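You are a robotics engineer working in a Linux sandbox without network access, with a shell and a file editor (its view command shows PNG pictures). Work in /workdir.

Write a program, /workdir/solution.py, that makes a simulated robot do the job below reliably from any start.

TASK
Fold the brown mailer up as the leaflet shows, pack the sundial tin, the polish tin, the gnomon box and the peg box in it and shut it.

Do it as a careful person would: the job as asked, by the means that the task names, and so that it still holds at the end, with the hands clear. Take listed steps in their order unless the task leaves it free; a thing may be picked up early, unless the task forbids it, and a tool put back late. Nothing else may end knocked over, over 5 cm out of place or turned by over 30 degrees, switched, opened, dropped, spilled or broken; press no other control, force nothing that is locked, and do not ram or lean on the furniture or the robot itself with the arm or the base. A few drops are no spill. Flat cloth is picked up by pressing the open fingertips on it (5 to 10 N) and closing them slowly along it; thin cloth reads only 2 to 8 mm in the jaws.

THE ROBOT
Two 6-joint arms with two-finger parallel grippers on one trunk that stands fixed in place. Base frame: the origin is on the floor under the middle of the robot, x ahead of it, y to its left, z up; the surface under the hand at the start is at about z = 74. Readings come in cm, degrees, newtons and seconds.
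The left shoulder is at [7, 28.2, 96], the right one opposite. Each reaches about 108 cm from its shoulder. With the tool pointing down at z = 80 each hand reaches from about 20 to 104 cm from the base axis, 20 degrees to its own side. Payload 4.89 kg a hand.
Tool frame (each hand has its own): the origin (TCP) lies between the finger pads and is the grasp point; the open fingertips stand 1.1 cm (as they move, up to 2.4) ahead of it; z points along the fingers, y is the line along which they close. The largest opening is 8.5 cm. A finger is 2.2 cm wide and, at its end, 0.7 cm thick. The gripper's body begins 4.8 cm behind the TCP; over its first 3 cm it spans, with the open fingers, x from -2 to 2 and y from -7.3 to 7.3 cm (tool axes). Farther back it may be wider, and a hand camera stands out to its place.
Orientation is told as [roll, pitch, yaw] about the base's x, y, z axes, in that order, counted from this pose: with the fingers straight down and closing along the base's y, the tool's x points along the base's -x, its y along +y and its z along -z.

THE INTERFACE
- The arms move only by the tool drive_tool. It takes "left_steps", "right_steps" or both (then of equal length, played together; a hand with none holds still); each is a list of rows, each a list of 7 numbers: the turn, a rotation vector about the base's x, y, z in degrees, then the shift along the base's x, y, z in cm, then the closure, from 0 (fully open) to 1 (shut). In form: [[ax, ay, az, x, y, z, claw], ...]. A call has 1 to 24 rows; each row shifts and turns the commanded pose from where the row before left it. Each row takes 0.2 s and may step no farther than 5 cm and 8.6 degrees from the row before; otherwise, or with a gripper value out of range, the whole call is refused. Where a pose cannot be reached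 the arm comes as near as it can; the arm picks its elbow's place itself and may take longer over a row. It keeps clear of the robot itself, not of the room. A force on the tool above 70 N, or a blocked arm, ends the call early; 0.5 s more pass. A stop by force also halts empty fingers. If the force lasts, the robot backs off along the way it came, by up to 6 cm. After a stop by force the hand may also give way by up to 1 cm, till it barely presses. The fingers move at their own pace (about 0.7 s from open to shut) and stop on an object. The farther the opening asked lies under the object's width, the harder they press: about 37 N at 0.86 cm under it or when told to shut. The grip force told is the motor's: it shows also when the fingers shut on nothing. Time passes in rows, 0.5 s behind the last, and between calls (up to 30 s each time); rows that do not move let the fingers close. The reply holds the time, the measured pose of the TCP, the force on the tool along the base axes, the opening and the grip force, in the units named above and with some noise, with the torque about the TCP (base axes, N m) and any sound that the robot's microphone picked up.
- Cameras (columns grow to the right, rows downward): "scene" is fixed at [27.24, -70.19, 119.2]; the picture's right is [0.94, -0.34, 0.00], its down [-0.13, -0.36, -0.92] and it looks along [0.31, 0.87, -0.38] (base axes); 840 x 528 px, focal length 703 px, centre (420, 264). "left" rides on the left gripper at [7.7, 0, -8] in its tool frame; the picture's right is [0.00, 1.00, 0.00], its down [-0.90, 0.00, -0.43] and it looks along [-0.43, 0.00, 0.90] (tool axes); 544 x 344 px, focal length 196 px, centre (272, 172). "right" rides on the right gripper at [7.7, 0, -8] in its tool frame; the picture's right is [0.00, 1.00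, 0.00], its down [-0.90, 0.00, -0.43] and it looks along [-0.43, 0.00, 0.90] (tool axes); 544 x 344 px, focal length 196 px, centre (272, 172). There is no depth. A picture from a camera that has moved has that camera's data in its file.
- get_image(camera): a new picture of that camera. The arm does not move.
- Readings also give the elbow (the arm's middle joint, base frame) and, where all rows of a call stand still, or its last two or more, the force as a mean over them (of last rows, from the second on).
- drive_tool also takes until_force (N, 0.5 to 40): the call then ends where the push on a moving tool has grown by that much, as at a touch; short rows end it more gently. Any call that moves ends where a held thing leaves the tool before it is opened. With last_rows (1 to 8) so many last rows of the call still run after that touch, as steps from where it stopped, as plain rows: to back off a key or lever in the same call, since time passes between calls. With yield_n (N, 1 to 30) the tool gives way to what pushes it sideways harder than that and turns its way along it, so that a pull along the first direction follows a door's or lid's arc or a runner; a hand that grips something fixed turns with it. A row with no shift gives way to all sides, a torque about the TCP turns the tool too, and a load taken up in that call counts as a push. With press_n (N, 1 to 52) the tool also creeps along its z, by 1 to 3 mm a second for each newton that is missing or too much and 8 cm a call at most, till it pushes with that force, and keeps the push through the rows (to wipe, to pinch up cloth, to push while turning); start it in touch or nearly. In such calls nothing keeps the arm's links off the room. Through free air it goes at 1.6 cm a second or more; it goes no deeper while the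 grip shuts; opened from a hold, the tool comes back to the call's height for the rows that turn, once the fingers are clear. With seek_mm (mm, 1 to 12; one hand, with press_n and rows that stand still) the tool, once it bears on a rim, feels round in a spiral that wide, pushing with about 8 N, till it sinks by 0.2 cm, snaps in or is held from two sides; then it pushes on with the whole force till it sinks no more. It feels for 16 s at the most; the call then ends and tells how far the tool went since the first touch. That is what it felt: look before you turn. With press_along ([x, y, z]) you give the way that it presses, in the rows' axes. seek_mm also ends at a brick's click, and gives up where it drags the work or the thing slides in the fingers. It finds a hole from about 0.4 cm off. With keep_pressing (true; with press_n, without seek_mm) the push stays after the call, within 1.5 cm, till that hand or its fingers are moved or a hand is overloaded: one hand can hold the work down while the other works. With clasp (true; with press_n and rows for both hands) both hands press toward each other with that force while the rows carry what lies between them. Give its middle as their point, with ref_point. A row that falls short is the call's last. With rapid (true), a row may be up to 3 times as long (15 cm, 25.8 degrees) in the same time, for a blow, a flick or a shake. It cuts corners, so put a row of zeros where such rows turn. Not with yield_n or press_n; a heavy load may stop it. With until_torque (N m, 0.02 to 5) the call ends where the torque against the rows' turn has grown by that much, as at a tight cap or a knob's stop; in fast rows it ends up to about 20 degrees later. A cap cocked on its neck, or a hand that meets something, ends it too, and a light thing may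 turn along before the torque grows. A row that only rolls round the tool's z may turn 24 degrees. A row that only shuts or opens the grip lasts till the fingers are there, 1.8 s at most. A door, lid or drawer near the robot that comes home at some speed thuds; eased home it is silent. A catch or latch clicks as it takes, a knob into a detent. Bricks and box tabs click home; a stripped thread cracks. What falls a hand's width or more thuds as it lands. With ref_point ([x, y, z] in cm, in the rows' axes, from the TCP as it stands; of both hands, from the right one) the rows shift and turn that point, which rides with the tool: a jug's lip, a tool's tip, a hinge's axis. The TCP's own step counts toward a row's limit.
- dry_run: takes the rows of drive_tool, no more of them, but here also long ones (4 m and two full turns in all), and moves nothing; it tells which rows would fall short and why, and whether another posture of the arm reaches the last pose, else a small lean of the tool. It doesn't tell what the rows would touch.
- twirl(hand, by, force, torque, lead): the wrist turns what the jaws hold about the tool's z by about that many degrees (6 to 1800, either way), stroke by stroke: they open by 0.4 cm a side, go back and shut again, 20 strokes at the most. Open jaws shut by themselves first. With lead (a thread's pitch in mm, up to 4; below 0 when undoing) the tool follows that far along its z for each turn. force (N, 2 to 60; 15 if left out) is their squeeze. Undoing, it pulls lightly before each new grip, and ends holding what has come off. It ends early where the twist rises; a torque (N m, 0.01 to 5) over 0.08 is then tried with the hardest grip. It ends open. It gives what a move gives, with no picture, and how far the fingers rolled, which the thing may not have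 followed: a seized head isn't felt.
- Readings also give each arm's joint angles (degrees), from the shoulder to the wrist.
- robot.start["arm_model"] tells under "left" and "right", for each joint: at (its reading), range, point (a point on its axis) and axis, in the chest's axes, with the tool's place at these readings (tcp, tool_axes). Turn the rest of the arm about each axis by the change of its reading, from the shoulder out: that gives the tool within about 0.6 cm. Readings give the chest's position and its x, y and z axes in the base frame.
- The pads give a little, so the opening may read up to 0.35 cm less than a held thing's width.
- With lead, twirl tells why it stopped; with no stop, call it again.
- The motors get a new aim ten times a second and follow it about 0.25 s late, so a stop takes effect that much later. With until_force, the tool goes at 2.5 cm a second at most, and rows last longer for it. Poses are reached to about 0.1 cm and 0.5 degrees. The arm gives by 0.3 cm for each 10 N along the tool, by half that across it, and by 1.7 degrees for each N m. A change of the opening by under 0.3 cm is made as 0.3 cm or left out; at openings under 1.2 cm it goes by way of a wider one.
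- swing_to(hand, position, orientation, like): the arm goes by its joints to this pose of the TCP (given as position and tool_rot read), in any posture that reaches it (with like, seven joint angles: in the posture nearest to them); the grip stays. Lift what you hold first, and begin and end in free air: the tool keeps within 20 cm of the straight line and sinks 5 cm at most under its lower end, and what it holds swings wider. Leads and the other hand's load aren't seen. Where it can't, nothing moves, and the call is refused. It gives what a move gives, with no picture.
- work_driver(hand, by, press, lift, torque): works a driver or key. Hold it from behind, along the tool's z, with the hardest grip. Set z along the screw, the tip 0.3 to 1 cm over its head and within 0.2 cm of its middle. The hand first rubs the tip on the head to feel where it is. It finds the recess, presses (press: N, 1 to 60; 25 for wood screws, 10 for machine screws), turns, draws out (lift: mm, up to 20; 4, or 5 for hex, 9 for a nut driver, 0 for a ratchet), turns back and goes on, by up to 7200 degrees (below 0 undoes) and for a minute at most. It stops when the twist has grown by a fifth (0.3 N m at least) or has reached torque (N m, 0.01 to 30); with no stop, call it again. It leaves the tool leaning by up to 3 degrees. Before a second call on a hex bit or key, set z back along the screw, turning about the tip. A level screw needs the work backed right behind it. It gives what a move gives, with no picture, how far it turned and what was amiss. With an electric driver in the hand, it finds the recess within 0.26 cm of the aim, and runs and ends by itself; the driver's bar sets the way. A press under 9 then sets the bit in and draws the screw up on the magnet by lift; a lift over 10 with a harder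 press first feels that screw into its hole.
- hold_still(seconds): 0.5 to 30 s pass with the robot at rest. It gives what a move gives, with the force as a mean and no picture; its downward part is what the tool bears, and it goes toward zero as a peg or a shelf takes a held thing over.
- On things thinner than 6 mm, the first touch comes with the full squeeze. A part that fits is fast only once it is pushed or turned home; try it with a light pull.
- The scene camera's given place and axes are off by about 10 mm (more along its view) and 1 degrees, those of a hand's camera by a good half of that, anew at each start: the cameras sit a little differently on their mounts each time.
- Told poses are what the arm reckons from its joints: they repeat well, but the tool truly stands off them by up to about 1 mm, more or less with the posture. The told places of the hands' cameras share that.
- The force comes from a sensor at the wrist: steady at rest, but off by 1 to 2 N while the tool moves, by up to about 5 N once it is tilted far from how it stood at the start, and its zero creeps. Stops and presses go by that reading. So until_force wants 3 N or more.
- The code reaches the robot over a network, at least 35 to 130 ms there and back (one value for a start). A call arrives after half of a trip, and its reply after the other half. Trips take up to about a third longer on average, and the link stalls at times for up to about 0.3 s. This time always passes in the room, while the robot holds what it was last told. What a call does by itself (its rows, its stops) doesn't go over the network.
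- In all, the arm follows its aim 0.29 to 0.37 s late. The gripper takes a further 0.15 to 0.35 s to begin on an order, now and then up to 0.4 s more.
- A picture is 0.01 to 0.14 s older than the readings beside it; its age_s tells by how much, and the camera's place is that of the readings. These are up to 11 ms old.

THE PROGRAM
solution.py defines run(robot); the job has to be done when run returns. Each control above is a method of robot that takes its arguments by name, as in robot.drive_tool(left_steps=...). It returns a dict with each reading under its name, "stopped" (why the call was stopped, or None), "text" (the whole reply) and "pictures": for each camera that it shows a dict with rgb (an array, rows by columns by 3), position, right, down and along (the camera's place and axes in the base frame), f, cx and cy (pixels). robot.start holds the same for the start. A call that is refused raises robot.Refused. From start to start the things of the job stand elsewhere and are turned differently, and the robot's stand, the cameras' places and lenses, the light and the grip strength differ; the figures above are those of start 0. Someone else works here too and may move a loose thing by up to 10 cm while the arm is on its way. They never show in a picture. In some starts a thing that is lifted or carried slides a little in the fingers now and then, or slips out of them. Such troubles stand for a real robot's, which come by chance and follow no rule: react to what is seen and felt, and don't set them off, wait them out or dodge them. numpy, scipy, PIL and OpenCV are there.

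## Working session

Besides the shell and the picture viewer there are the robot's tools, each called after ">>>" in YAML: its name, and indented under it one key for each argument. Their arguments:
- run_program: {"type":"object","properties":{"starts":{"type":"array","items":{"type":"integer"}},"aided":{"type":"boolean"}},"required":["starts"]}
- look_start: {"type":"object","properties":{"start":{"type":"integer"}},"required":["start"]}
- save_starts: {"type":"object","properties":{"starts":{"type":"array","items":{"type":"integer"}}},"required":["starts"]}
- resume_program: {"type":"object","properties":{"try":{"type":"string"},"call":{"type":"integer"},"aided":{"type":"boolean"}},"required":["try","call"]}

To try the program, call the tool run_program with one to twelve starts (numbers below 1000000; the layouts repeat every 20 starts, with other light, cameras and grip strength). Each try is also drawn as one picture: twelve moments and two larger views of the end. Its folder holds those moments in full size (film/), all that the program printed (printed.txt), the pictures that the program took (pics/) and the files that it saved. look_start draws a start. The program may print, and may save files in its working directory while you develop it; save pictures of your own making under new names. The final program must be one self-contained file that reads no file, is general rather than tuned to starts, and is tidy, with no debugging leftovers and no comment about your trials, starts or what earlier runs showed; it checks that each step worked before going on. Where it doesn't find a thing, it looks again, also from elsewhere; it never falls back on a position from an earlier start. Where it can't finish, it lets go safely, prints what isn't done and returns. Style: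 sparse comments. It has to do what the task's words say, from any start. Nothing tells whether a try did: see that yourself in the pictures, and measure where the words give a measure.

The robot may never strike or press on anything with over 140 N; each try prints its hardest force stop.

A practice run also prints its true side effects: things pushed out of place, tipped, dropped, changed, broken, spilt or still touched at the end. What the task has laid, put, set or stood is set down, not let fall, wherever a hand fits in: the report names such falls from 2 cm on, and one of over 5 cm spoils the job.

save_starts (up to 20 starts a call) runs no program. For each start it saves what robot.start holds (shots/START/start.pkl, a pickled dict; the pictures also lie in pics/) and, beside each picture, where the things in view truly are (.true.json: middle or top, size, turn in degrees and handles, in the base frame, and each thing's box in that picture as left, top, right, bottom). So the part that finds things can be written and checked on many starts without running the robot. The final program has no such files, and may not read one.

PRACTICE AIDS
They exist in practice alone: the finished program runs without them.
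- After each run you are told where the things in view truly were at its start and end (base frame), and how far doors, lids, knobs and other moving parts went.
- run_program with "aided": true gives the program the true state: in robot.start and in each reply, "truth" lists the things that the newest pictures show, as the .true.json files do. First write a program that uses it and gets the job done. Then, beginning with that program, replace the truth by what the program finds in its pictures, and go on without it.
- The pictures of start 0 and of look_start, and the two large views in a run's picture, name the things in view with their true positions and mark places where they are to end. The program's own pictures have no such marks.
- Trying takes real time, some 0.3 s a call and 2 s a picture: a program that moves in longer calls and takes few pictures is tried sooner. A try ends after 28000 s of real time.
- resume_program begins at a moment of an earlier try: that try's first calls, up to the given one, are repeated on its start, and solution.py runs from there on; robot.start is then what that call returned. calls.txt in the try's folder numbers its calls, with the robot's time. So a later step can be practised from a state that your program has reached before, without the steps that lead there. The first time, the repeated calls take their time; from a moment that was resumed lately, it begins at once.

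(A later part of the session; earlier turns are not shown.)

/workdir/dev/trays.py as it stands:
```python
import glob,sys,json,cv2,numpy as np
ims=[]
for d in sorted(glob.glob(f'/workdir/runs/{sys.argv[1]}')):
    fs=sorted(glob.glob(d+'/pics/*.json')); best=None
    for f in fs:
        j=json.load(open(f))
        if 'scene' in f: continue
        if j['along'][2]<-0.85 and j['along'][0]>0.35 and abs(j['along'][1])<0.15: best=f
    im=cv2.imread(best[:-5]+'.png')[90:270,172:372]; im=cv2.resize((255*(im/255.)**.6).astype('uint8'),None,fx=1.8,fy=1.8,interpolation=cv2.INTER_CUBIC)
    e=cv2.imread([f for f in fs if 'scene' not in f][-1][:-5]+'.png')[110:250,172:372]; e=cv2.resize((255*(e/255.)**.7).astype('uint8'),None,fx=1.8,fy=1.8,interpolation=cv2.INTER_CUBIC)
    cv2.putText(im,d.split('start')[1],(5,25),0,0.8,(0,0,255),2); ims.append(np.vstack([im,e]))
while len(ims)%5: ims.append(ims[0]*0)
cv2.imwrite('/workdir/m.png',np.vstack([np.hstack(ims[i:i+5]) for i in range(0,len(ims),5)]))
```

View /workdir/m.png

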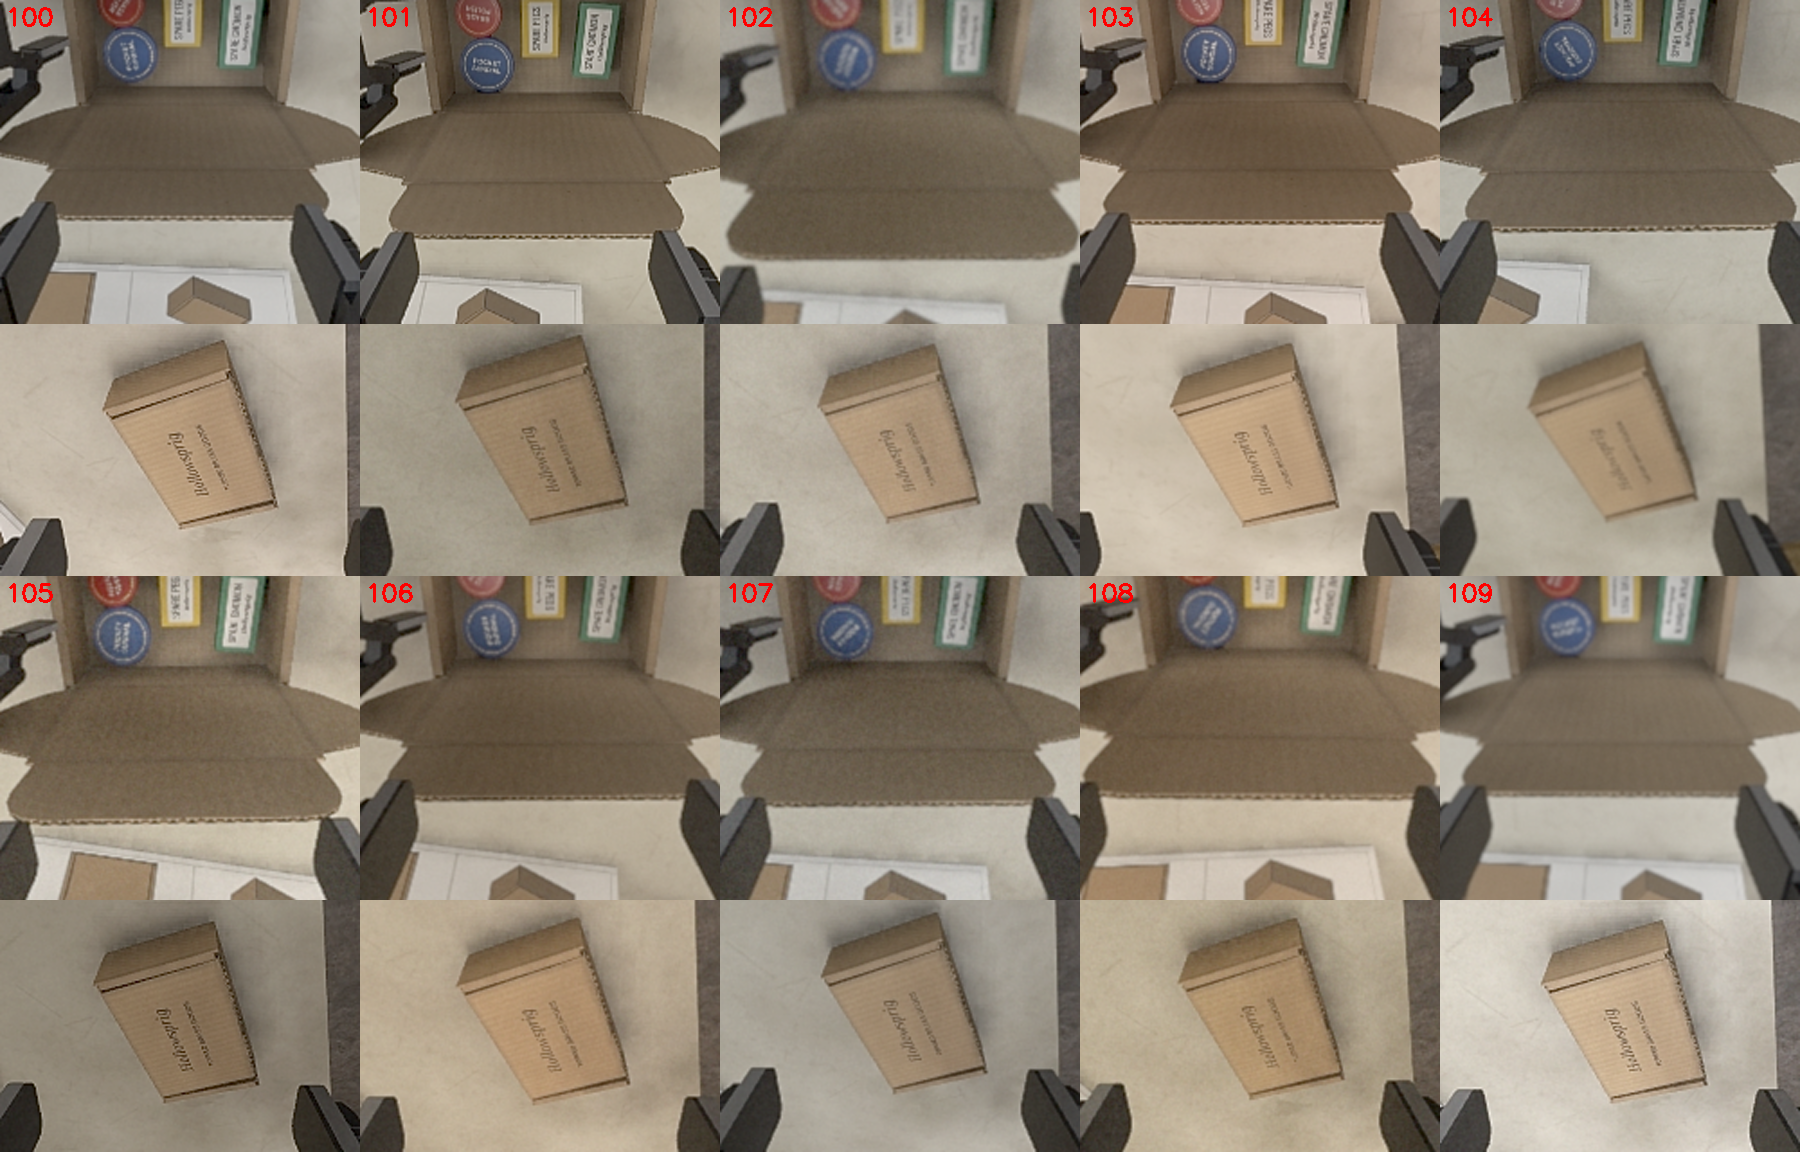

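View /workdir/runs/054_start100/film.png

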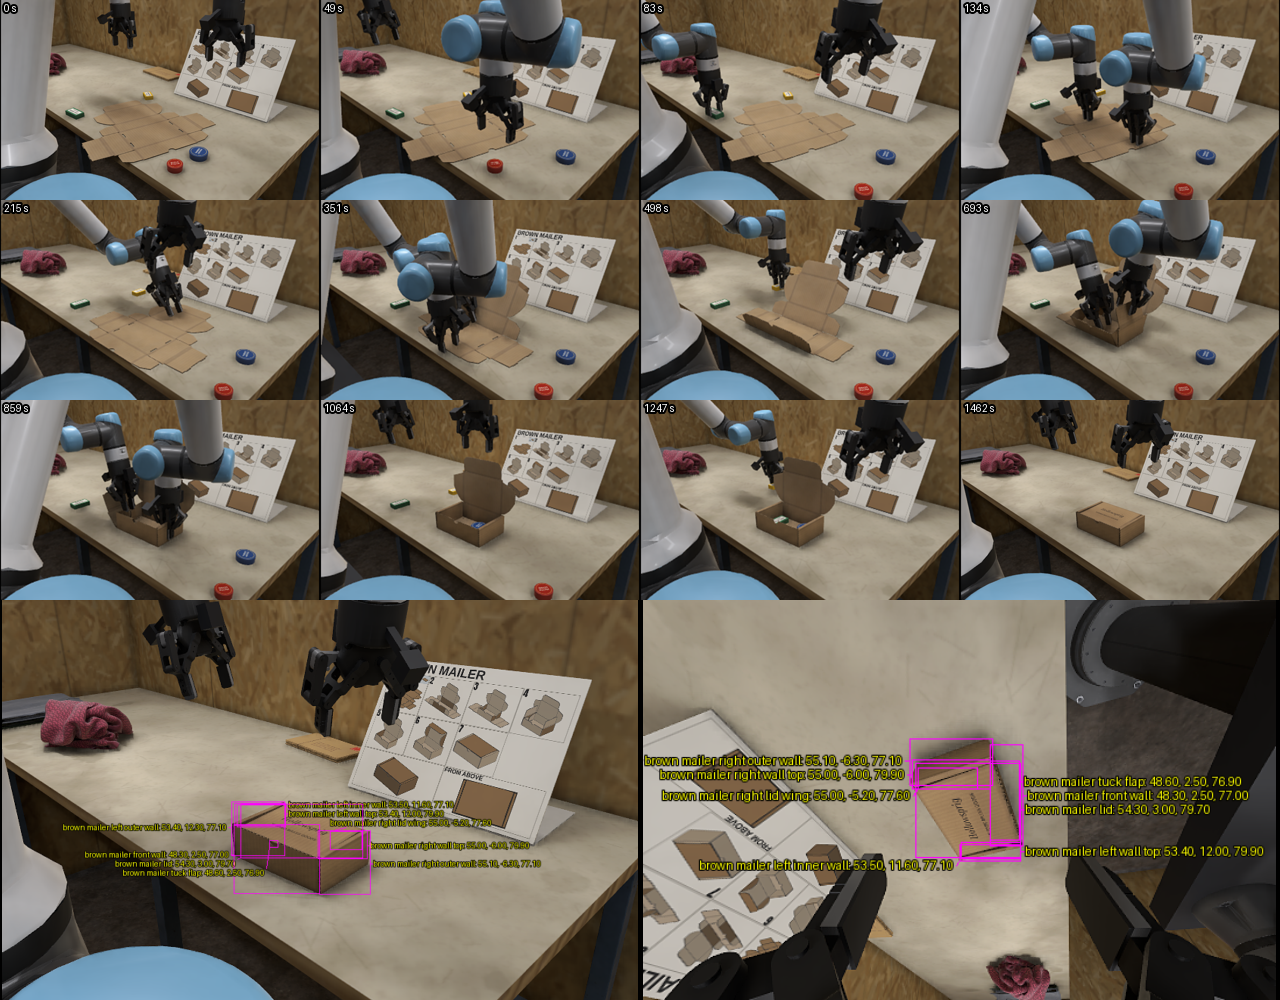

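>>> run_program:
  starts: [110,111,112,113,114,115,116,117,118,119]

```text
start 110: the program ran to its end; ended at 1226 s after 520 calls; force stops 0; side effects: none; picture: runs/055_start110/film.png
truly, at the start (base frame, cm): brown mailer middle [57.1, -12.7, 74.1], turned -22.0 degrees; sundial tin middle [49.0, -34.3, 74.9], turned -79.0 degrees; brown mailer inside top [57.2, -12.3, 74.3], turned -22.0 degrees; polish tin middle [61.7, -34.5, 74.9], turned 49.0 degrees; gnomon box middle [40.1, 12.7, 74.8], turned -81.0 degrees; peg box middle [63.0, 24.6, 74.8], turned -27.0 degrees; brown mailer left lid wing middle [54.1, 7.5, 74.1], turned to 0.0 degrees (shut 90.0, open 0.0); brown mailer tuck flap middle [66.8, 11.2, 74.1], turned to -0.0 degrees (shut 90.0, open 0.0); brown mailer lid middle [63.7, 3.5, 74.1], turned to -0.0 degrees (shut 90.0, open 0.0); brown mailer left back ear middle [49.6, -0.3, 74.1], turned to 0.0 degrees (shut 90.0, open 0.0); brown mailer back wall middle [60.4, -4.5, 74.1], turned to -0.0 degrees (shut 90.0, open 0.0); brown mailer left outer wall middle [45.7, -8.1, 74.1], turned to -0.0 degrees (shut 90.0, open 0.0); brown mailer right lid wing middle [73.3, -0.3, 74.1], turned to 0.0 degrees (shut 90.0, open 0.0); brown mailer left wall top middle [42.7, -6.8, 74.1], turned to 0.0 degrees (shut 90.0, open 0.0); brown mailer left inner wall middle [39.8, -5.6, 74.1], turned to 0.0 degrees (shut 90.0, open 0.0); brown mailer right front ear middle [64.6, -25.1, 74.1], turned to -0.0 degrees (shut 90.0, open 0.0)
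truly, at the end (base frame, cm): brown mailer left wall top middle [49.1, 9.1, 79.9], turned to 94.0 degrees (shut 90.0, open 0.0); brown mailer right wall top middle [50.5, -8.9, 79.9], turned to 94.4 degrees (shut 90.0, open 0.0); brown mailer left lid wing middle [49.1, 8.2, 77.6], turned to 91.3 degrees (shut 90.0, open 0.0); brown mailer right lid wing middle [50.5, -8.0, 77.6], turned to 91.0 degrees (shut 90.0, open 0.0); brown mailer left outer wall middle [49.0, 9.4, 77.1], turned to 89.5 degrees (shut 90.0, open 0.0); brown mailer right outer wall middle [50.5, -9.2, 77.1], turned to 89.5 degrees (shut 90.0, open 0.0); brown mailer left inner wall middle [49.1, 8.7, 77.1], turned to 85.3 degrees (shut 90.0, open 0.0); brown mailer right inner wall middle [50.5, -8.5, 77.0], turned to 84.9 degrees (shut 90.0, open 0.0); brown mailer lid middle [49.8, 0.1, 79.7], turned to 91.2 degrees (shut 90.0, open 0.0); brown mailer front wall middle [43.9, -0.4, 77.0], turned to 89.3 degrees (shut 90.0, open 0.0)
truly, parts that move: brown mailer left lid wing turns from 90 (shut) to 0 (open) degrees: 0 at the start, -1.8 to 156.8 on the way, 91.3 at the end; brown mailer tuck flap turns from 90 (shut) to 0 (open) degrees: -0 at the start, -40.2 to 119 on the way, 88.4 at the end; brown mailer lid turns from 90 (shut) to 0 (open) degrees: -0 at the start, -7.1 to 91.2 on the way, 91.2 at the end; brown mailer left back ear turns from 90 (shut) to 0 (open) degrees: 0 at the start, 0 to 143.2 on the way, 89.5 at the end; brown mailer back wall turns from 90 (shut) to 0 (open) degrees: -0 at the start, -0 to 124.9 on the way, 89.4 at the end; brown mailer left outer wall turns from 90 (shut) to 0 (open) degrees: -0 at the start, -0 to 90.4 on the way, 89.5 at the end; brown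 mailer right lid wing turns from 90 (shut) to 0 (open) degrees: 0 at the start, -1.5 to 155.6 on the way, 91 at the end; brown mailer left wall top turns from 90 (shut) to 0 (open) degrees: 0 at the start, 0 to 99.5 on the way, 94 at the end
The mailer is folded, packed and shut.

start 111: the program ran to its end; ended at 1203 s after 535 calls; force stops 0; side effects: none; picture: runs/055_start111/film.png
truly, at the start (base frame, cm): brown mailer middle [40.9, 3.1, 74.1], turned -67.0 degrees; sundial tin middle [46.3, -26.8, 74.9], turned 107.0 degrees; brown mailer inside top [41.2, 3.3, 74.3], turned -67.0 degrees; polish tin middle [58.9, -13.8, 74.9], turned 177.0 degrees; gnomon box middle [43.5, 38.9, 74.8], turned -4.0 degrees; peg box middle [58.9, 27.2, 74.8], turned 16.0 degrees; brown mailer right inner wall middle [48.1, -14.1, 74.1], turned to 0.0 degrees (shut 90.0, open 0.0); brown mailer right wall top middle [46.9, -11.2, 74.1], turned to 0.0 degrees (shut 90.0, open 0.0); brown mailer right outer wall middle [45.6, -8.2, 74.1], turned to -0.0 degrees (shut 90.0, open 0.0); brown mailer right back ear middle [53.3, -4.2, 74.1], turned to 0.0 degrees (shut 90.0, open 0.0); brown mailer right front ear middle [37.4, -10.9, 74.1], turned to -0.0 degrees (shut 90.0, open 0.0); brown mailer right lid wing middle [61.1, 0.4, 74.1], turned to 0.0 degrees (shut 90.0, open 0.0); bundle of envelopes middle [91.5, 44.0, 74.7], turned -96.0 degrees; brown mailer back wall middle [49.0, 6.5, 74.1], turned to -0.0 degrees (shut 90.0, open 0.0); brown mailer front wall middle [32.8, -0.3, 74.1], turned to 0.0 degrees (shut 90.0, open 0.0); brown mailer lid middle [56.9, 9.9, 74.1], turned to -0.0 degrees (shut 90.0, open 0.0)
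truly, at the end (base frame, cm): brown mailer right wall top middle [45.4, -6.5, 79.9], turned to 92.7 degrees (shut 90.0, open 0.0); brown mailer left wall top middle [43.9, 11.5, 79.9], turned to 92.6 degrees (shut 90.0, open 0.0); brown mailer right lid wing middle [45.3, -5.6, 77.6], turned to 90.9 degrees (shut 90.0, open 0.0); brown mailer left lid wing middle [44.0, 10.7, 77.6], turned to 89.4 degrees (shut 90.0, open 0.0); brown mailer right outer wall middle [45.4, -6.8, 77.1], turned to 89.5 degrees (shut 90.0, open 0.0); brown mailer left outer wall middle [43.9, 11.8, 77.1], turned to 89.5 degrees (shut 90.0, open 0.0); brown mailer right inner wall middle [45.4, -6.1, 77.1], turned to 86.6 degrees (shut 90.0, open 0.0); brown mailer left inner wall middle [43.9, 11.1, 77.1], turned to 86.6 degrees (shut 90.0, open 0.0); brown mailer lid middle [44.7, 2.5, 79.7], turned to 91.2 degrees (shut 90.0, open 0.0); brown mailer front wall middle [38.7, 2.0, 77.0], turned to 89.3 degrees (shut 90.0, open 0.0)
truly, parts that move: brown mailer right inner wall turns from 90 (shut) to 0 (open) degrees: 0 at the start, 0 to 99.8 on the way, 86.6 at the end; brown mailer right wall top turns from 90 (shut) to 0 (open) degrees: 0 at the start, 0 to 99.3 on the way, 92.7 at the end; brown mailer right outer wall turns from 90 (shut) to 0 (open) degrees: -0 at the start, -0 to 90.4 on the way, 89.5 at the end; brown mailer right back ear turns from 90 (shut) to 0 (open) degrees: 0 at the start, 0 to 144.2 on the way, 89.5 at the end; brown mailer right front ear turns from 90 (shut) to 0 (open) degrees: -0 at the start, -0 to 136.9 on the way, 89.5 at the end; brown mailer right lid wing turns from 90 (shut) to 0 (open) degrees: 0 at the start, -1.5 to 155.2 on the way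, 90.9 at the end; brown mailer back wall turns from 90 (shut) to 0 (open) degrees: -0 at the start, -0 to 124.6 on the way, 89.4 at the end; brown mailer front wall turns from 90 (shut) to 0 (open) degrees: 0 at the start, 0 to 122.9 on the way, 89.3 at the end
Folding the left outer: something is in the way.
The mailer is folded, packed and shut.

start 112: the program ran to its end; ended at 1189 s after 524 calls; force stops 0; side effects: none; picture: runs/055_start112/film.png
truly, at the start (base frame, cm): brown mailer middle [66.8, -7.6, 74.1], turned 80.0 degrees; sundial tin middle [63.9, -36.4, 74.9], turned -78.0 degrees; brown mailer inside top [66.4, -7.6, 74.3], turned 80.0 degrees; polish tin middle [79.8, -31.7, 74.9], turned 149.0 degrees; gnomon box middle [53.3, 16.5, 74.8], turned 95.0 degrees; peg box middle [65.8, 30.3, 74.8], turned 179.0 degrees; brown mailer left inner wall middle [63.5, -26.0, 74.1], turned to 0.0 degrees (shut 90.0, open 0.0); brown mailer left front ear middle [73.3, -20.6, 74.1], turned to -0.0 degrees (shut 90.0, open 0.0); brown mailer left wall top middle [64.1, -22.9, 74.1], turned to 0.0 degrees (shut 90.0, open 0.0); brown mailer left outer wall middle [64.7, -19.7, 74.1], turned to -0.0 degrees (shut 90.0, open 0.0); brown mailer right lid wing middle [51.3, 5.6, 74.1], turned to 0.0 degrees (shut 90.0, open 0.0); brown mailer right back ear middle [60.3, 5.3, 74.1], turned to 0.0 degrees (shut 90.0, open 0.0); brown mailer left back ear middle [56.2, -17.5, 74.1], turned to 0.0 degrees (shut 90.0, open 0.0); brown mailer front wall middle [75.5, -9.2, 74.1], turned to 0.0 degrees (shut 90.0, open 0.0); brown mailer right inner wall middle [70.1, 10.7, 74.1], turned to 0.0 degrees (shut 90.0, open 0.0);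 brown mailer right wall top middle [69.5, 7.6, 74.1], turned to 0.0 degrees (shut 90.0, open 0.0)
truly, at the end (base frame, cm): brown mailer right wall top middle [64.9, -12.2, 79.9], turned to 91.9 degrees (shut 90.0, open 0.0); brown mailer left wall top middle [63.5, 5.8, 80.0], turned to 88.5 degrees (shut 90.0, open 0.0); brown mailer right lid wing middle [64.8, -11.3, 77.6], turned to 92.7 degrees (shut 90.0, open 0.0); brown mailer left lid wing middle [63.5, 4.9, 77.6], turned to 92.5 degrees (shut 90.0, open 0.0); brown mailer right outer wall middle [64.9, -12.5, 77.1], turned to 89.5 degrees (shut 90.0, open 0.0); brown mailer left outer wall middle [63.4, 6.1, 77.1], turned to 89.5 degrees (shut 90.0, open 0.0); brown mailer right inner wall middle [64.9, -11.8, 77.1], turned to 87.4 degrees (shut 90.0, open 0.0); brown mailer left inner wall middle [63.5, 5.4, 77.1], turned to 90.8 degrees (shut 90.0, open 0.0); brown mailer lid middle [64.2, -3.2, 79.7], turned to 91.1 degrees (shut 90.0, open 0.0); brown mailer front wall middle [58.2, -3.7, 77.0], turned to 89.2 degrees (shut 90.0, open 0.0)
truly, parts that move: brown mailer left inner wall turns from 90 (shut) to 0 (open) degrees: 0 at the start, 0 to 110.1 on the way, 90.8 at the end; brown mailer left front ear turns from 90 (shut) to 0 (open) degrees: -0 at the start, -0 to 139.1 on the way, 89.5 at the end; brown mailer left wall top turns from 90 (shut) to 0 (open) degrees: 0 at the start, 0 to 99.8 on the way, 88.5 at the end; brown mailer left outer wall turns from 90 (shut) to 0 (open) degrees: -0 at the start, -0 to 90.4 on the way, 89.5 at the end; brown mailer right lid wing turns from 90 (shut) to 0 (open) degrees: 0 at the start, -1.5 to 157.2 on the way, 92.7 at the end; brown mailer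 right back ear turns from 90 (shut) to 0 (open) degrees: 0 at the start, 0 to 146.1 on the way, 89.5 at the end; brown mailer left back ear turns from 90 (shut) to 0 (open) degrees: 0 at the start, 0 to 142.7 on the way, 89.5 at the end; brown mailer front wall turns from 90 (shut) to 0 (open) degrees: 0 at the start, 0 to 116.9 on the way, 89.2 at the end
The mailer is folded, packed and shut.

start 113: the program ran to its end; ended at 1327 s after 566 calls; force stops 0; side effects: none; picture: runs/055_start113/film.png
truly, at the start (base frame, cm): brown mailer middle [59.0, -1.6, 74.1], turned 44.0 degrees; sundial tin middle [54.8, -31.8, 74.9], turned 163.0 degrees; brown mailer inside top [58.7, -1.3, 74.3], turned 44.0 degrees; polish tin middle [86.0, -17.8, 74.9], turned 125.0 degrees; gnomon box middle [70.5, 26.4, 74.8], turned 74.0 degrees; peg box middle [50.1, 30.9, 74.8], turned -12.0 degrees; brown mailer right lid wing middle [54.1, 18.2, 74.1], turned to 0.0 degrees (shut 90.0, open 0.0); brown mailer right back ear middle [61.2, 12.7, 74.1], turned to 0.0 degrees (shut 90.0, open 0.0); brown mailer left front ear middle [56.7, -15.9, 74.1], turned to -0.0 degrees (shut 90.0, open 0.0); brown mailer tuck flap middle [41.0, 16.9, 74.1], turned to -0.0 degrees (shut 90.0, open 0.0); brown mailer lid middle [46.8, 10.9, 74.1], turned to -0.0 degrees (shut 90.0, open 0.0); brown mailer front wall middle [65.1, -7.9, 74.1], turned to 0.0 degrees (shut 90.0, open 0.0); brown mailer left outer wall middle [50.2, -10.1, 74.1], turned to -0.0 degrees (shut 90.0, open 0.0); brown mailer back wall middle [52.8, 4.8, 74.1], turned to -0.0 degrees (shut 90.0, open 0.0); brown mailer right inner wall middle [72.4, 11.5, 74.1], turned to 0.0 degrees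 (shut 90.0, open 0.0); brown mailer right wall top middle [70.1, 9.2, 74.1], turned to 0.0 degrees (shut 90.0, open 0.0)
truly, at the end (base frame, cm): brown mailer left wall top middle [58.6, 9.5, 79.9], turned to 91.6 degrees (shut 90.0, open 0.0); brown mailer right wall top middle [59.0, -8.5, 80.0], turned to 89.6 degrees (shut 90.0, open 0.0); brown mailer left lid wing middle [58.6, 8.7, 77.6], turned to 90.3 degrees (shut 90.0, open 0.0); brown mailer right lid wing middle [59.0, -7.7, 77.6], turned to 90.8 degrees (shut 90.0, open 0.0); brown mailer left outer wall middle [58.5, 9.9, 77.1], turned to 89.5 degrees (shut 90.0, open 0.0); brown mailer right outer wall middle [59.0, -8.9, 77.1], turned to 89.5 degrees (shut 90.0, open 0.0); brown mailer left inner wall middle [58.6, 9.1, 77.1], turned to 87.7 degrees (shut 90.0, open 0.0); brown mailer right inner wall middle [59.0, -8.1, 77.1], turned to 89.7 degrees (shut 90.0, open 0.0); brown mailer lid middle [58.8, 0.5, 79.7], turned to 91.2 degrees (shut 90.0, open 0.0); brown mailer front wall middle [52.8, 0.4, 77.0], turned to 89.3 degrees (shut 90.0, open 0.0); brown mailer tuck flap middle [53.1, 0.4, 76.9], turned to 88.4 degrees (shut 90.0, open 0.0)
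truly, parts that move: brown mailer right lid wing turns from 90 (shut) to 0 (open) degrees: 0 at the start, -1.5 to 153.8 on the way, 90.8 at the end; brown mailer right back ear turns from 90 (shut) to 0 (open) degrees: 0 at the start, 0 to 142.3 on the way, 89.5 at the end; brown mailer left front ear turns from 90 (shut) to 0 (open) degrees: -0 at the start, -0 to 139.1 on the way, 89.5 at the end; brown mailer tuck flap turns from 90 (shut) to 0 (open) degrees: -0 at the start, -38.2 to 116.8 on the way, 88.4 at the end; brown mailer lid turns from 90 (shut) to 0 (open) degrees: -0 at the start, -6.4 to 91.2 on the way, 91.2 at the end; brown mailer front wall turns from 90 (shut) to 0 (open) degrees: 0 at the start, 0 to 123.2 on the way, 89.3 at the end; brown mailer left outer wall turns from 90 (shut) to 0 (open) degrees: -0 at the start, -0 to 90.4 on the way, 89.5 at the end; brown mailer back wall turns from 90 (shut) to 0 (open) degrees: -0 at the start, -0 to 124.4 on the way, 89.3 at the end
The mailer is folded, packed and shut.

start 114: the program ran to its end; ended at 1360 s after 584 calls; force stops 0; side effects: none; picture: runs/055_start114/film.png
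truly, at the start (base frame, cm): brown mailer middle [53.9, -9.5, 74.1], turned -101.0 degrees; sundial tin middle [61.6, -39.2, 74.9], turned -14.0 degrees; brown mailer inside top [54.3, -9.6, 74.3], turned -101.0 degrees; polish tin middle [53.1, -37.9, 74.9], turned -24.0 degrees; gnomon box middle [57.3, 21.3, 74.8], turned -7.0 degrees; peg box middle [65.9, 28.9, 74.8], turned 86.0 degrees; brown mailer left inner wall middle [57.6, 8.8, 74.1], turned to 0.0 degrees (shut 90.0, open 0.0); brown mailer left wall top middle [57.0, 5.7, 74.1], turned to 0.0 degrees (shut 90.0, open 0.0); brown mailer right inner wall middle [50.2, -27.8, 74.1], turned to 0.0 degrees (shut 90.0, open 0.0); brown mailer left outer wall middle [56.3, 2.5, 74.1], turned to -0.0 degrees (shut 90.0, open 0.0); brown mailer left back ear middle [64.7, 0.1, 74.1], turned to 0.0 degrees (shut 90.0, open 0.0); brown mailer right back ear middle [60.1, -22.6, 74.1], turned to 0.0 degrees (shut 90.0, open 0.0); brown mailer right wall top middle [50.8, -24.7, 74.1], turned to 0.0 degrees (shut 90.0, open 0.0); brown mailer right lid wing middle [69.1, -23.1, 74.1], turned to 0.0 degrees (shut 90.0, open 0.0); brown mailer right outer wall middle [51.5, -21.5, 74.1], turned to -0.0 degrees (shut 90.0, open 0.0); brown mailer left front ear middle [47.7, 3.6, 74.1], turned to -0.0 degrees (shut 90.0, open 0.0)
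truly, at the end (base frame, cm): brown mailer right wall top middle [60.0, -8.7, 80.0], turned to 90.3 degrees (shut 90.0, open 0.0); brown mailer left wall top middle [59.2, 9.3, 80.0], turned to 88.8 degrees (shut 90.0, open 0.0); brown mailer right lid wing middle [60.0, -7.9, 77.6], turned to 90.1 degrees (shut 90.0, open 0.0); brown mailer left lid wing middle [59.3, 8.5, 77.6], turned to 88.9 degrees (shut 90.0, open 0.0); brown mailer right outer wall middle [60.0, -9.0, 77.1], turned to 89.5 degrees (shut 90.0, open 0.0); brown mailer left outer wall middle [59.2, 9.6, 77.1], turned to 89.5 degrees (shut 90.0, open 0.0); brown mailer right inner wall middle [60.0, -8.3, 77.1], turned to 89.0 degrees (shut 90.0, open 0.0); brown mailer left inner wall middle [59.3, 8.9, 77.1], turned to 90.5 degrees (shut 90.0, open 0.0); brown mailer lid middle [59.7, 0.3, 79.7], turned to 91.0 degrees (shut 90.0, open 0.0); brown mailer front wall middle [53.7, 0.0, 77.0], turned to 89.1 degrees (shut 90.0, open 0.0); brown mailer tuck flap middle [54.0, 0.1, 76.9], turned to 88.6 degrees (shut 90.0, open 0.0)
truly, parts that move: brown mailer left inner wall turns from 90 (shut) to 0 (open) degrees: 0 at the start, 0 to 109.5 on the way, 90.5 at the end; brown mailer left wall top turns from 90 (shut) to 0 (open) degrees: 0 at the start, 0 to 98.6 on the way, 88.8 at the end; brown mailer right inner wall turns from 90 (shut) to 0 (open) degrees: 0 at the start, 0 to 110.7 on the way, 89 at the end; brown mailer left outer wall turns from 90 (shut) to 0 (open) degrees: -0 at the start, -0 to 90.4 on the way, 89.5 at the end; brown mailer left back ear turns from 90 (shut) to 0 (open) degrees: 0 at the start, 0 to 143.9 on the way, 89.5 at the end; brown mailer right back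 ear turns from 90 (shut) to 0 (open) degrees: 0 at the start, 0 to 142.5 on the way, 89.5 at the end; brown mailer right wall top turns from 90 (shut) to 0 (open) degrees: 0 at the start, 0 to 99.5 on the way, 90.3 at the end; brown mailer right lid wing turns from 90 (shut) to 0 (open) degrees: 0 at the start, -1.5 to 153.2 on the way, 90.1 at the end
Putting the gnomon box aside: the fingers missed the gnomon box.
Folding the right outer: the tabs did not click in.
The mailer is folded, packed and shut.

start 115: the program ran to its end; ended at 1260 s after 558 calls; force stops 0; side effects: none; picture: runs/055_start115/film.png
truly, at the start (base frame, cm): brown mailer middle [56.8, 8.4, 74.1], turned -64.0 degrees; sundial tin middle [48.4, -19.0, 74.9], turned -97.0 degrees; brown mailer inside top [57.1, 8.6, 74.3], turned -64.0 degrees; polish tin middle [45.1, -7.4, 74.9], turned 54.0 degrees; gnomon box middle [61.0, 44.5, 74.8], turned 93.0 degrees; peg box middle [47.4, 39.7, 74.8], turned 27.0 degrees; brown mailer right inner wall middle [65.1, -8.3, 74.1], turned to 0.0 degrees (shut 90.0, open 0.0); brown mailer right wall top middle [63.7, -5.5, 74.1], turned to 0.0 degrees (shut 90.0, open 0.0); brown mailer left inner wall middle [48.5, 25.1, 74.1], turned to 0.0 degrees (shut 90.0, open 0.0); brown mailer right outer wall middle [62.2, -2.6, 74.1], turned to -0.0 degrees (shut 90.0, open 0.0); brown mailer right front ear middle [54.2, -5.8, 74.1], turned to -0.0 degrees (shut 90.0, open 0.0); brown mailer left wall top middle [49.9, 22.3, 74.1], turned to 0.0 degrees (shut 90.0, open 0.0); brown mailer left back ear middle [59.4, 22.7, 74.1], turned to 0.0 degrees (shut 90.0, open 0.0); brown mailer left outer wall middle [51.3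, 19.4, 74.1], turned to -0.0 degrees (shut 90.0, open 0.0); brown mailer right back ear middle [69.7, 1.9, 74.1], turned to 0.0 degrees (shut 90.0, open 0.0); brown mailer left lid wing middle [67.9, 25.5, 74.1], turned to 0.0 degrees (shut 90.0, open 0.0)
truly, at the end (base frame, cm): brown mailer right wall top middle [54.8, -3.6, 79.9], turned to 90.7 degrees (shut 90.0, open 0.0); brown mailer left wall top middle [53.6, 14.4, 80.0], turned to 89.1 degrees (shut 90.0, open 0.0); brown mailer right lid wing middle [54.7, -2.7, 77.6], turned to 91.2 degrees (shut 90.0, open 0.0); brown mailer left lid wing middle [53.7, 13.6, 77.6], turned to 91.2 degrees (shut 90.0, open 0.0); brown mailer right outer wall middle [54.8, -3.9, 77.1], turned to 89.5 degrees (shut 90.0, open 0.0); brown mailer left outer wall middle [53.6, 14.8, 77.1], turned to 89.5 degrees (shut 90.0, open 0.0); brown mailer right inner wall middle [54.7, -3.2, 77.1], turned to 88.6 degrees (shut 90.0, open 0.0); brown mailer left inner wall middle [53.7, 14.1, 77.1], turned to 90.2 degrees (shut 90.0, open 0.0); brown mailer lid middle [54.2, 5.4, 79.7], turned to 91.1 degrees (shut 90.0, open 0.0); brown mailer front wall middle [48.3, 5.1, 77.0], turned to 89.2 degrees (shut 90.0, open 0.0); brown mailer back wall middle [60.0, 5.8, 77.1], turned to 91.2 degrees (shut 90.0, open 0.0)
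truly, parts that move: brown mailer right inner wall turns from 90 (shut) to 0 (open) degrees: 0 at the start, 0 to 110.6 on the way, 88.6 at the end; brown mailer right wall top turns from 90 (shut) to 0 (open) degrees: 0 at the start, 0 to 99.4 on the way, 90.7 at the end; brown mailer left inner wall turns from 90 (shut) to 0 (open) degrees: 0 at the start, 0 to 110 on the way, 90.2 at the end; brown mailer right outer wall turns from 90 (shut) to 0 (open) degrees: -0 at the start, -0 to 90.4 on the way, 89.5 at the end; brown mailer right front ear turns from 90 (shut) to 0 (open) degrees: -0 at the start, -0 to 137.1 on the way, 89.5 at the end; brown mailer left wall top turns from 90 (shut) to 0 (open) degrees: 0 at the start, 0 to 98.5 on the way, 89.1 at the end; brown mailer left back ear turns from 90 (shut) to 0 (open) degrees: 0 at the start, 0 to 144.5 on the way, 89.5 at the end; brown mailer left outer wall turns from 90 (shut) to 0 (open) degrees: -0 at the start, -0 to 90.4 on the way, 89.5 at the end
Putting the sundial tin aside: the sundial tin slipped out.
Packing the gnomon box: the fingers missed the gnomon box.
The mailer is folded, packed and shut.

start 116: the program ran to its end; ended at 1197 s after 499 calls; force stops 0; side effects: none; picture: runs/055_start116/film.png
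truly, at the start (base frame, cm): brown mailer middle [56.8, -8.8, 74.1], turned -70.0 degrees; sundial tin middle [70.5, -31.8, 74.9], turned 161.0 degrees; brown mailer inside top [57.1, -8.6, 74.3], turned -70.0 degrees; polish tin middle [49.6, -38.1, 74.9], turned 171.0 degrees; gnomon box middle [59.2, 31.1, 74.8], turned -93.0 degrees; peg box middle [67.7, 18.5, 74.8], turned 96.0 degrees; brown mailer right inner wall middle [63.1, -26.3, 74.1], turned to 0.0 degrees (shut 90.0, open 0.0); brown mailer left lid wing middle [69.8, 7.0, 74.1], turned to 0.0 degrees (shut 90.0, open 0.0); brown mailer right wall top middle [62.1, -23.3, 74.1], turned to 0.0 degrees (shut 90.0, open 0.0); brown mailer left back ear middle [61.0, 5.1, 74.1], turned to 0.0 degrees (shut 90.0, open 0.0); brown mailer right outer wall middle [61.0, -20.3, 74.1], turned to -0.0 degrees (shut 90.0, open 0.0); brown mailer right front ear middle [52.6, -22.6, 74.1], turned to -0.0 degrees (shut 90.0, open 0.0); brown mailer left inner wall middle [50.4, 8.8, 74.1], turned to 0.0 degrees (shut 90.0, open 0.0); brown mailer right back ear middle [68.9, -16.7, 74.1], turned to 0.0 degrees (shut 90.0, open 0.0); brown mailer left wall top middle [51.5, 5.8, 74.1], turned to 0.0 degrees (shut 90.0, open 0.0); brown mailer left outer wall middle [52.6, 2.8, 74.1], turned to -0.0 degrees (shut 90.0, open 0.0)
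truly, at the end (base frame, cm): brown mailer left wall top middle [58.4, 9.4, 80.0], turned to 90.0 degrees (shut 90.0, open 0.0); brown mailer right wall top middle [59.6, -8.6, 79.9], turned to 93.2 degrees (shut 90.0, open 0.0); brown mailer right lid wing middle [59.5, -7.7, 77.6], turned to 91.5 degrees (shut 90.0, open 0.0); brown mailer left lid wing middle [58.5, 8.7, 77.6], turned to 88.9 degrees (shut 90.0, open 0.0); brown mailer left outer wall middle [58.4, 9.8, 77.1], turned to 89.5 degrees (shut 90.0, open 0.0); brown mailer right outer wall middle [59.6, -8.9, 77.1], turned to 89.5 degrees (shut 90.0, open 0.0); brown mailer left inner wall middle [58.5, 9.1, 77.1], turned to 89.3 degrees (shut 90.0, open 0.0); brown mailer right inner wall middle [59.6, -8.2, 77.1], turned to 86.1 degrees (shut 90.0, open 0.0); brown mailer lid middle [59.0, 0.4, 79.7], turned to 91.0 degrees (shut 90.0, open 0.0); brown mailer front wall middle [53.1, 0.1, 77.0], turned to 89.1 degrees (shut 90.0, open 0.0)
truly, parts that move: brown mailer right inner wall turns from 90 (shut) to 0 (open) degrees: 0 at the start, 0 to 109.9 on the way, 86.1 at the end; brown mailer left lid wing turns from 90 (shut) to 0 (open) degrees: 0 at the start, -2.8 to 154.1 on the way, 88.9 at the end; brown mailer right wall top turns from 90 (shut) to 0 (open) degrees: 0 at the start, 0 to 99.6 on the way, 93.2 at the end; brown mailer left back ear turns from 90 (shut) to 0 (open) degrees: 0 at the start, 0 to 144.3 on the way, 89.5 at the end; brown mailer right outer wall turns from 90 (shut) to 0 (open) degrees: -0 at the start, -0 to 90.4 on the way, 89.5 at the end; brown mailer right front ear turns from 90 (shut) to 0 (open) degrees: -0 at the start, -0 to 136 on the way, 89.5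 at the end; brown mailer left inner wall turns from 90 (shut) to 0 (open) degrees: 0 at the start, 0 to 108.5 on the way, 89.3 at the end; brown mailer right back ear turns from 90 (shut) to 0 (open) degrees: 0 at the start, 0 to 144.2 on the way, 89.5 at the end
The mailer is folded, packed and shut.

start 117: the program ran to its end; ended at 1267 s after 561 calls; force stops 0; side effects: none; picture: runs/055_start117/film.png
truly, at the start (base frame, cm): brown mailer middle [53.3, 12.0, 74.1], turned 178.0 degrees; sundial tin middle [49.2, -30.3, 74.9], turned -132.0 degrees; brown mailer inside top [53.3, 11.6, 74.3], turned 178.0 degrees; polish tin middle [39.3, -23.3, 74.9], turned 60.0 degrees; gnomon box middle [40.3, 31.9, 74.8], turned 59.0 degrees; peg box middle [48.8, 32.6, 74.8], turned 106.0 degrees; brown mailer tuck flap middle [52.5, -13.7, 74.1], turned to -0.0 degrees (shut 90.0, open 0.0); brown mailer left lid wing middle [63.1, -5.9, 74.1], turned to 0.0 degrees (shut 90.0, open 0.0); brown mailer lid middle [52.8, -5.5, 74.1], turned to -0.0 degrees (shut 90.0, open 0.0); brown mailer front wall middle [53.6, 20.7, 74.1], turned to 0.0 degrees (shut 90.0, open 0.0); brown mailer left back ear middle [64.6, 3.0, 74.1], turned to 0.0 degrees (shut 90.0, open 0.0); brown mailer back wall middle [53.0, 3.2, 74.1], turned to -0.0 degrees (shut 90.0, open 0.0); brown mailer left front ear middle [65.2, 20.3, 74.1], turned to -0.0 degrees (shut 90.0, open 0.0); brown mailer right lid wing middle [42.4, -5.3, 74.1], turned to 0.0 degrees (shut 90.0, open 0.0); brown mailer right front ear middle [42.0, 21.0, 74.1], turned to -0.0 degrees (shut 90.0, open 0.0); brown mailer right back ear middle [41.4, 3.7, 74.1], turned to 0.0 degrees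 (shut 90.0, open 0.0)
truly, at the end (base frame, cm): brown mailer left wall top middle [48.5, 9.6, 79.9], turned to 94.2 degrees (shut 90.0, open 0.0); brown mailer right wall top middle [49.3, -8.5, 79.9], turned to 90.6 degrees (shut 90.0, open 0.0); brown mailer left lid wing middle [48.5, 8.7, 77.6], turned to 92.4 degrees (shut 90.0, open 0.0); brown mailer right lid wing middle [49.2, -7.7, 77.6], turned to 88.9 degrees (shut 90.0, open 0.0); brown mailer left outer wall middle [48.5, 9.9, 77.1], turned to 89.5 degrees (shut 90.0, open 0.0); brown mailer right outer wall middle [49.3, -8.8, 77.1], turned to 89.5 degrees (shut 90.0, open 0.0); brown mailer left inner wall middle [48.5, 9.2, 77.0], turned to 85.1 degrees (shut 90.0, open 0.0); brown mailer right inner wall middle [49.2, -8.1, 77.1], turned to 88.6 degrees (shut 90.0, open 0.0); brown mailer lid middle [48.9, 0.6, 79.7], turned to 91.1 degrees (shut 90.0, open 0.0); brown mailer front wall middle [42.9, 0.3, 77.0], turned to 89.2 degrees (shut 90.0, open 0.0); brown mailer tuck flap middle [43.2, 0.3, 76.9], turned to 88.5 degrees (shut 90.0, open 0.0); brown mailer back wall middle [54.7, 0.8, 77.1], turned to 91.2 degrees (shut 90.0, open 0.0)
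truly, parts that move: brown mailer tuck flap turns from 90 (shut) to 0 (open) degrees: -0 at the start, -38.6 to 114.7 on the way, 88.5 at the end; brown mailer left lid wing turns from 90 (shut) to 0 (open) degrees: 0 at the start, -1.5 to 157.7 on the way, 92.4 at the end; brown mailer lid turns from 90 (shut) to 0 (open) degrees: -0 at the start, -6.3 to 91.1 on the way, 91.1 at the end; brown mailer front wall turns from 90 (shut) to 0 (open) degrees: 0 at the start, 0 to 122.4 on the way, 89.2 at the end; brown mailer left back ear turns from 90 (shut) to 0 (open) degrees: 0 at the start, 0 to 144.8 on the way, 89.5 at the end; brown mailer back wall turns from 90 (shut) to 0 (open) degrees: -0 at the start, -0 to 125.1 on the way, 91.2 at the end; brown mailer left front ear turns from 90 (shut) to 0 (open) degrees: -0 at the start, -0 to 140.2 on the way, 89.5 at the end; brown mailer right lid wing turns from 90 (shut) to 0 (open) degrees: 0 at the start, -1.5 to 152.7 on the way, 88.9 at the end
The mailer is folded, packed and shut.

start 118: the program ran to its end; ended at 1274 s after 565 calls; force stops 0; side effects: none; picture: runs/055_start118/film.png
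truly, at the start (base frame, cm): brown mailer middle [55.9, -6.7, 74.1], turned -89.0 degrees; sundial tin middle [54.3, -35.0, 74.9], turned -158.0 degrees; brown mailer inside top [56.3, -6.7, 74.3], turned -89.0 degrees; polish tin middle [67.1, -25.7, 74.9], turned 157.0 degrees; gnomon box middle [55.2, 33.8, 74.8], turned 89.0 degrees; peg box middle [59.8, 22.7, 74.8], turned -44.0 degrees; brown mailer right inner wall middle [56.1, -25.4, 74.1], turned to 0.0 degrees (shut 90.0, open 0.0); brown mailer right wall top middle [56.1, -22.2, 74.1], turned to 0.0 degrees (shut 90.0, open 0.0); brown mailer right outer wall middle [56.1, -19.0, 74.1], turned to -0.0 degrees (shut 90.0, open 0.0); brown mailer right back ear middle [64.7, -18.2, 74.1], turned to 0.0 degrees (shut 90.0, open 0.0); brown mailer left inner wall middle [55.7, 11.9, 74.1], turned to 0.0 degrees (shut 90.0, open 0.0); brown mailer right front ear middle [47.4, -18.4, 74.1], turned to -0.0 degrees (shut 90.0, open 0.0); brown mailer left wall top middle [55.7, 8.8, 74.1], turned to 0.0 degrees (shut 90.0, open 0.0); brown mailer left back ear middle [64.4, 5.0, 74.1], turned to 0.0 degrees (shut 90.0, open 0.0); brown mailer right lid wing middle [73.6, -16.8, 74.1], turned to 0.0 degrees (shut 90.0, open 0.0); brown mailer left outer wall middle [55.7, 5.5, 74.1], turned to -0.0 degrees (shut 90.0, open 0.0)
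truly, at the end (base frame, cm): brown mailer left wall top middle [53.6, 9.1, 79.9], turned to 91.4 degrees (shut 90.0, open 0.0); brown mailer right wall top middle [54.7, -8.9, 79.9], turned to 90.9 degrees (shut 90.0, open 0.0); brown mailer right lid wing middle [54.7, -8.1, 77.6], turned to 90.8 degrees (shut 90.0, open 0.0); brown mailer left lid wing middle [53.6, 8.1, 77.6], turned to 94.0 degrees (shut 90.0, open 0.0); brown mailer left outer wall middle [53.6, 9.4, 77.1], turned to 89.5 degrees (shut 90.0, open 0.0); brown mailer right outer wall middle [54.7, -9.3, 77.1], turned to 89.5 degrees (shut 90.0, open 0.0); brown mailer right inner wall middle [54.7, -8.6, 77.1], turned to 88.4 degrees (shut 90.0, open 0.0); brown mailer left inner wall middle [53.6, 8.7, 77.1], turned to 87.8 degrees (shut 90.0, open 0.0); brown mailer lid middle [54.2, 0.1, 79.7], turned to 91.1 degrees (shut 90.0, open 0.0); brown mailer front wall middle [48.2, -0.3, 77.0], turned to 89.2 degrees (shut 90.0, open 0.0); brown mailer tuck flap middle [48.5, -0.3, 76.9], turned to 88.5 degrees (shut 90.0, open 0.0); brown mailer back wall middle [60.0, 0.4, 77.1], turned to 91.3 degrees (shut 90.0, open 0.0)
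truly, parts that move: brown mailer right inner wall turns from 90 (shut) to 0 (open) degrees: 0 at the start, 0 to 109.9 on the way, 88.4 at the end; brown mailer right wall top turns from 90 (shut) to 0 (open) degrees: 0 at the start, 0 to 99.6 on the way, 90.9 at the end; brown mailer right outer wall turns from 90 (shut) to 0 (open) degrees: -0 at the start, -0 to 90.4 on the way, 89.5 at the end; brown mailer right back ear turns from 90 (shut) to 0 (open) degrees: 0 at the start, 0 to 143.2 on the way, 89.5 at the end; brown mailer left inner wall turns from 90 (shut) to 0 (open) degrees: 0 at the start, 0 to 99.6 on the way, 87.8 at the end; brown mailer right front ear turns from 90 (shut) to 0 (open) degrees: -0 at the start, -0 to 136.8 on the way, 89.5 at the end; brown mailer left wall top turns from 90 (shut) to 0 (open) degrees: 0 at the start, 0 to 99.1 on the way, 91.4 at the end; brown mailer left back ear turns from 90 (shut) to 0 (open) degrees: 0 at the start, 0 to 142.7 on the way, 89.5 at the end
Packing the sundial tin: the sundial tin slipped out.
Packing the polish tin: the polish tin slipped out.
Packing the gnomon box: the gnomon box slipped out.
The mailer is folded, packed and shut.

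start 119: the program ran to its end; ended at 1134 s after 488 calls; force stops 0; side effects: none; picture: runs/055_start119/film.png
truly, at the start (base frame, cm): brown mailer middle [47.2, -4.1, 74.1], turned -100.0 degrees; sundial tin middle [57.0, -28.4, 74.9], turned -152.0 degrees; brown mailer inside top [47.6, -4.1, 74.3], turned -100.0 degrees; polish tin middle [38.3, -32.5, 74.9], turned 137.0 degrees; gnomon box middle [67.1, 38.2, 74.8], turned -84.0 degrees; peg box middle [71.0, 14.2, 74.8], turned -117.0 degrees; brown mailer left inner wall middle [50.6, 14.3, 74.1], turned to 0.0 degrees (shut 90.0, open 0.0); brown mailer left wall top middle [50.0, 11.2, 74.1], turned to 0.0 degrees (shut 90.0, open 0.0); brown mailer left back ear middle [57.8, 5.8, 74.1], turned to 0.0 degrees (shut 90.0, open 0.0); brown mailer left outer wall middle [49.4, 8.0, 74.1], turned to -0.0 degrees (shut 90.0, open 0.0); brown mailer left lid wing middle [66.4, 3.0, 74.1], turned to 0.0 degrees (shut 90.0, open 0.0); brown mailer right lid wing middle [62.7, -17.4, 74.1], turned to 0.0 degrees (shut 90.0, open 0.0); brown mailer left front ear middle [40.8, 8.9, 74.1], turned to -0.0 degrees (shut 90.0, open 0.0); brown mailer right back ear middle [53.7, -17.0, 74.1], turned to 0.0 degrees (shut 90.0, open 0.0); brown mailer back wall middle [55.9, -5.6, 74.1], turned to -0.0 degrees (shut 90.0, open 0.0); brown mailer lid middle [64.4, -7.2, 74.1], turned to -0.0 degrees (shut 90.0, open 0.0)
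truly, at the end (base frame, cm): brown mailer left wall top middle [48.6, 9.2, 79.9], turned to 91.7 degrees (shut 90.0, open 0.0); brown mailer right wall top middle [49.7, -8.8, 79.9], turned to 92.1 degrees (shut 90.0, open 0.0); brown mailer left lid wing middle [48.7, 8.4, 77.6], turned to 91.0 degrees (shut 90.0, open 0.0); brown mailer right lid wing middle [49.6, -7.9, 77.6], turned to 91.1 degrees (shut 90.0, open 0.0); brown mailer left outer wall middle [48.6, 9.6, 77.1], turned to 89.5 degrees (shut 90.0, open 0.0); brown mailer right outer wall middle [49.7, -9.1, 77.1], turned to 89.5 degrees (shut 90.0, open 0.0); brown mailer left inner wall middle [48.6, 8.9, 77.1], turned to 87.6 degrees (shut 90.0, open 0.0); brown mailer right inner wall middle [49.7, -8.4, 77.1], turned to 87.2 degrees (shut 90.0, open 0.0); brown mailer lid middle [49.2, 0.2, 79.7], turned to 91.1 degrees (shut 90.0, open 0.0); brown mailer front wall middle [43.2, -0.1, 77.0], turned to 89.2 degrees (shut 90.0, open 0.0)
truly, parts that move: brown mailer left inner wall turns from 90 (shut) to 0 (open) degrees: 0 at the start, 0 to 99.7 on the way, 87.6 at the end; brown mailer left wall top turns from 90 (shut) to 0 (open) degrees: 0 at the start, 0 to 98.7 on the way, 91.7 at the end; brown mailer left back ear turns from 90 (shut) to 0 (open) degrees: 0 at the start, 0 to 145.7 on the way, 89.5 at the end; brown mailer left outer wall turns from 90 (shut) to 0 (open) degrees: -0 at the start, -0 to 90.4 on the way, 89.5 at the end; brown mailer left lid wing turns from 90 (shut) to 0 (open) degrees: 0 at the start, -2.3 to 157.5 on the way, 91 at the end; brown mailer right lid wing turns from 90 (shut) to 0 (open) degrees: 0 at the start, -1.5 to 155.3 on the way, 91.1 at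 the end; brown mailer left front ear turns from 90 (shut) to 0 (open) degrees: -0 at the start, -0 to 138.7 on the way, 89.5 at the end; brown mailer right back ear turns from 90 (shut) to 0 (open) degrees: 0 at the start, 0 to 145.2 on the way, 89.5 at the end
The mailer is folded, packed and shut.
```

```bash
cd /workdir && sed -i 's/\[90:270,172:372\]/[30:170,172:372]/' dev/trays.py && python3 dev/trays.py '055*' && cmp solution.py runs/055_start119/solution.py && echo same; grep -n "open(\|truth\|pickle\|imwrite\|sleep" solution.py
```

```text
same
```

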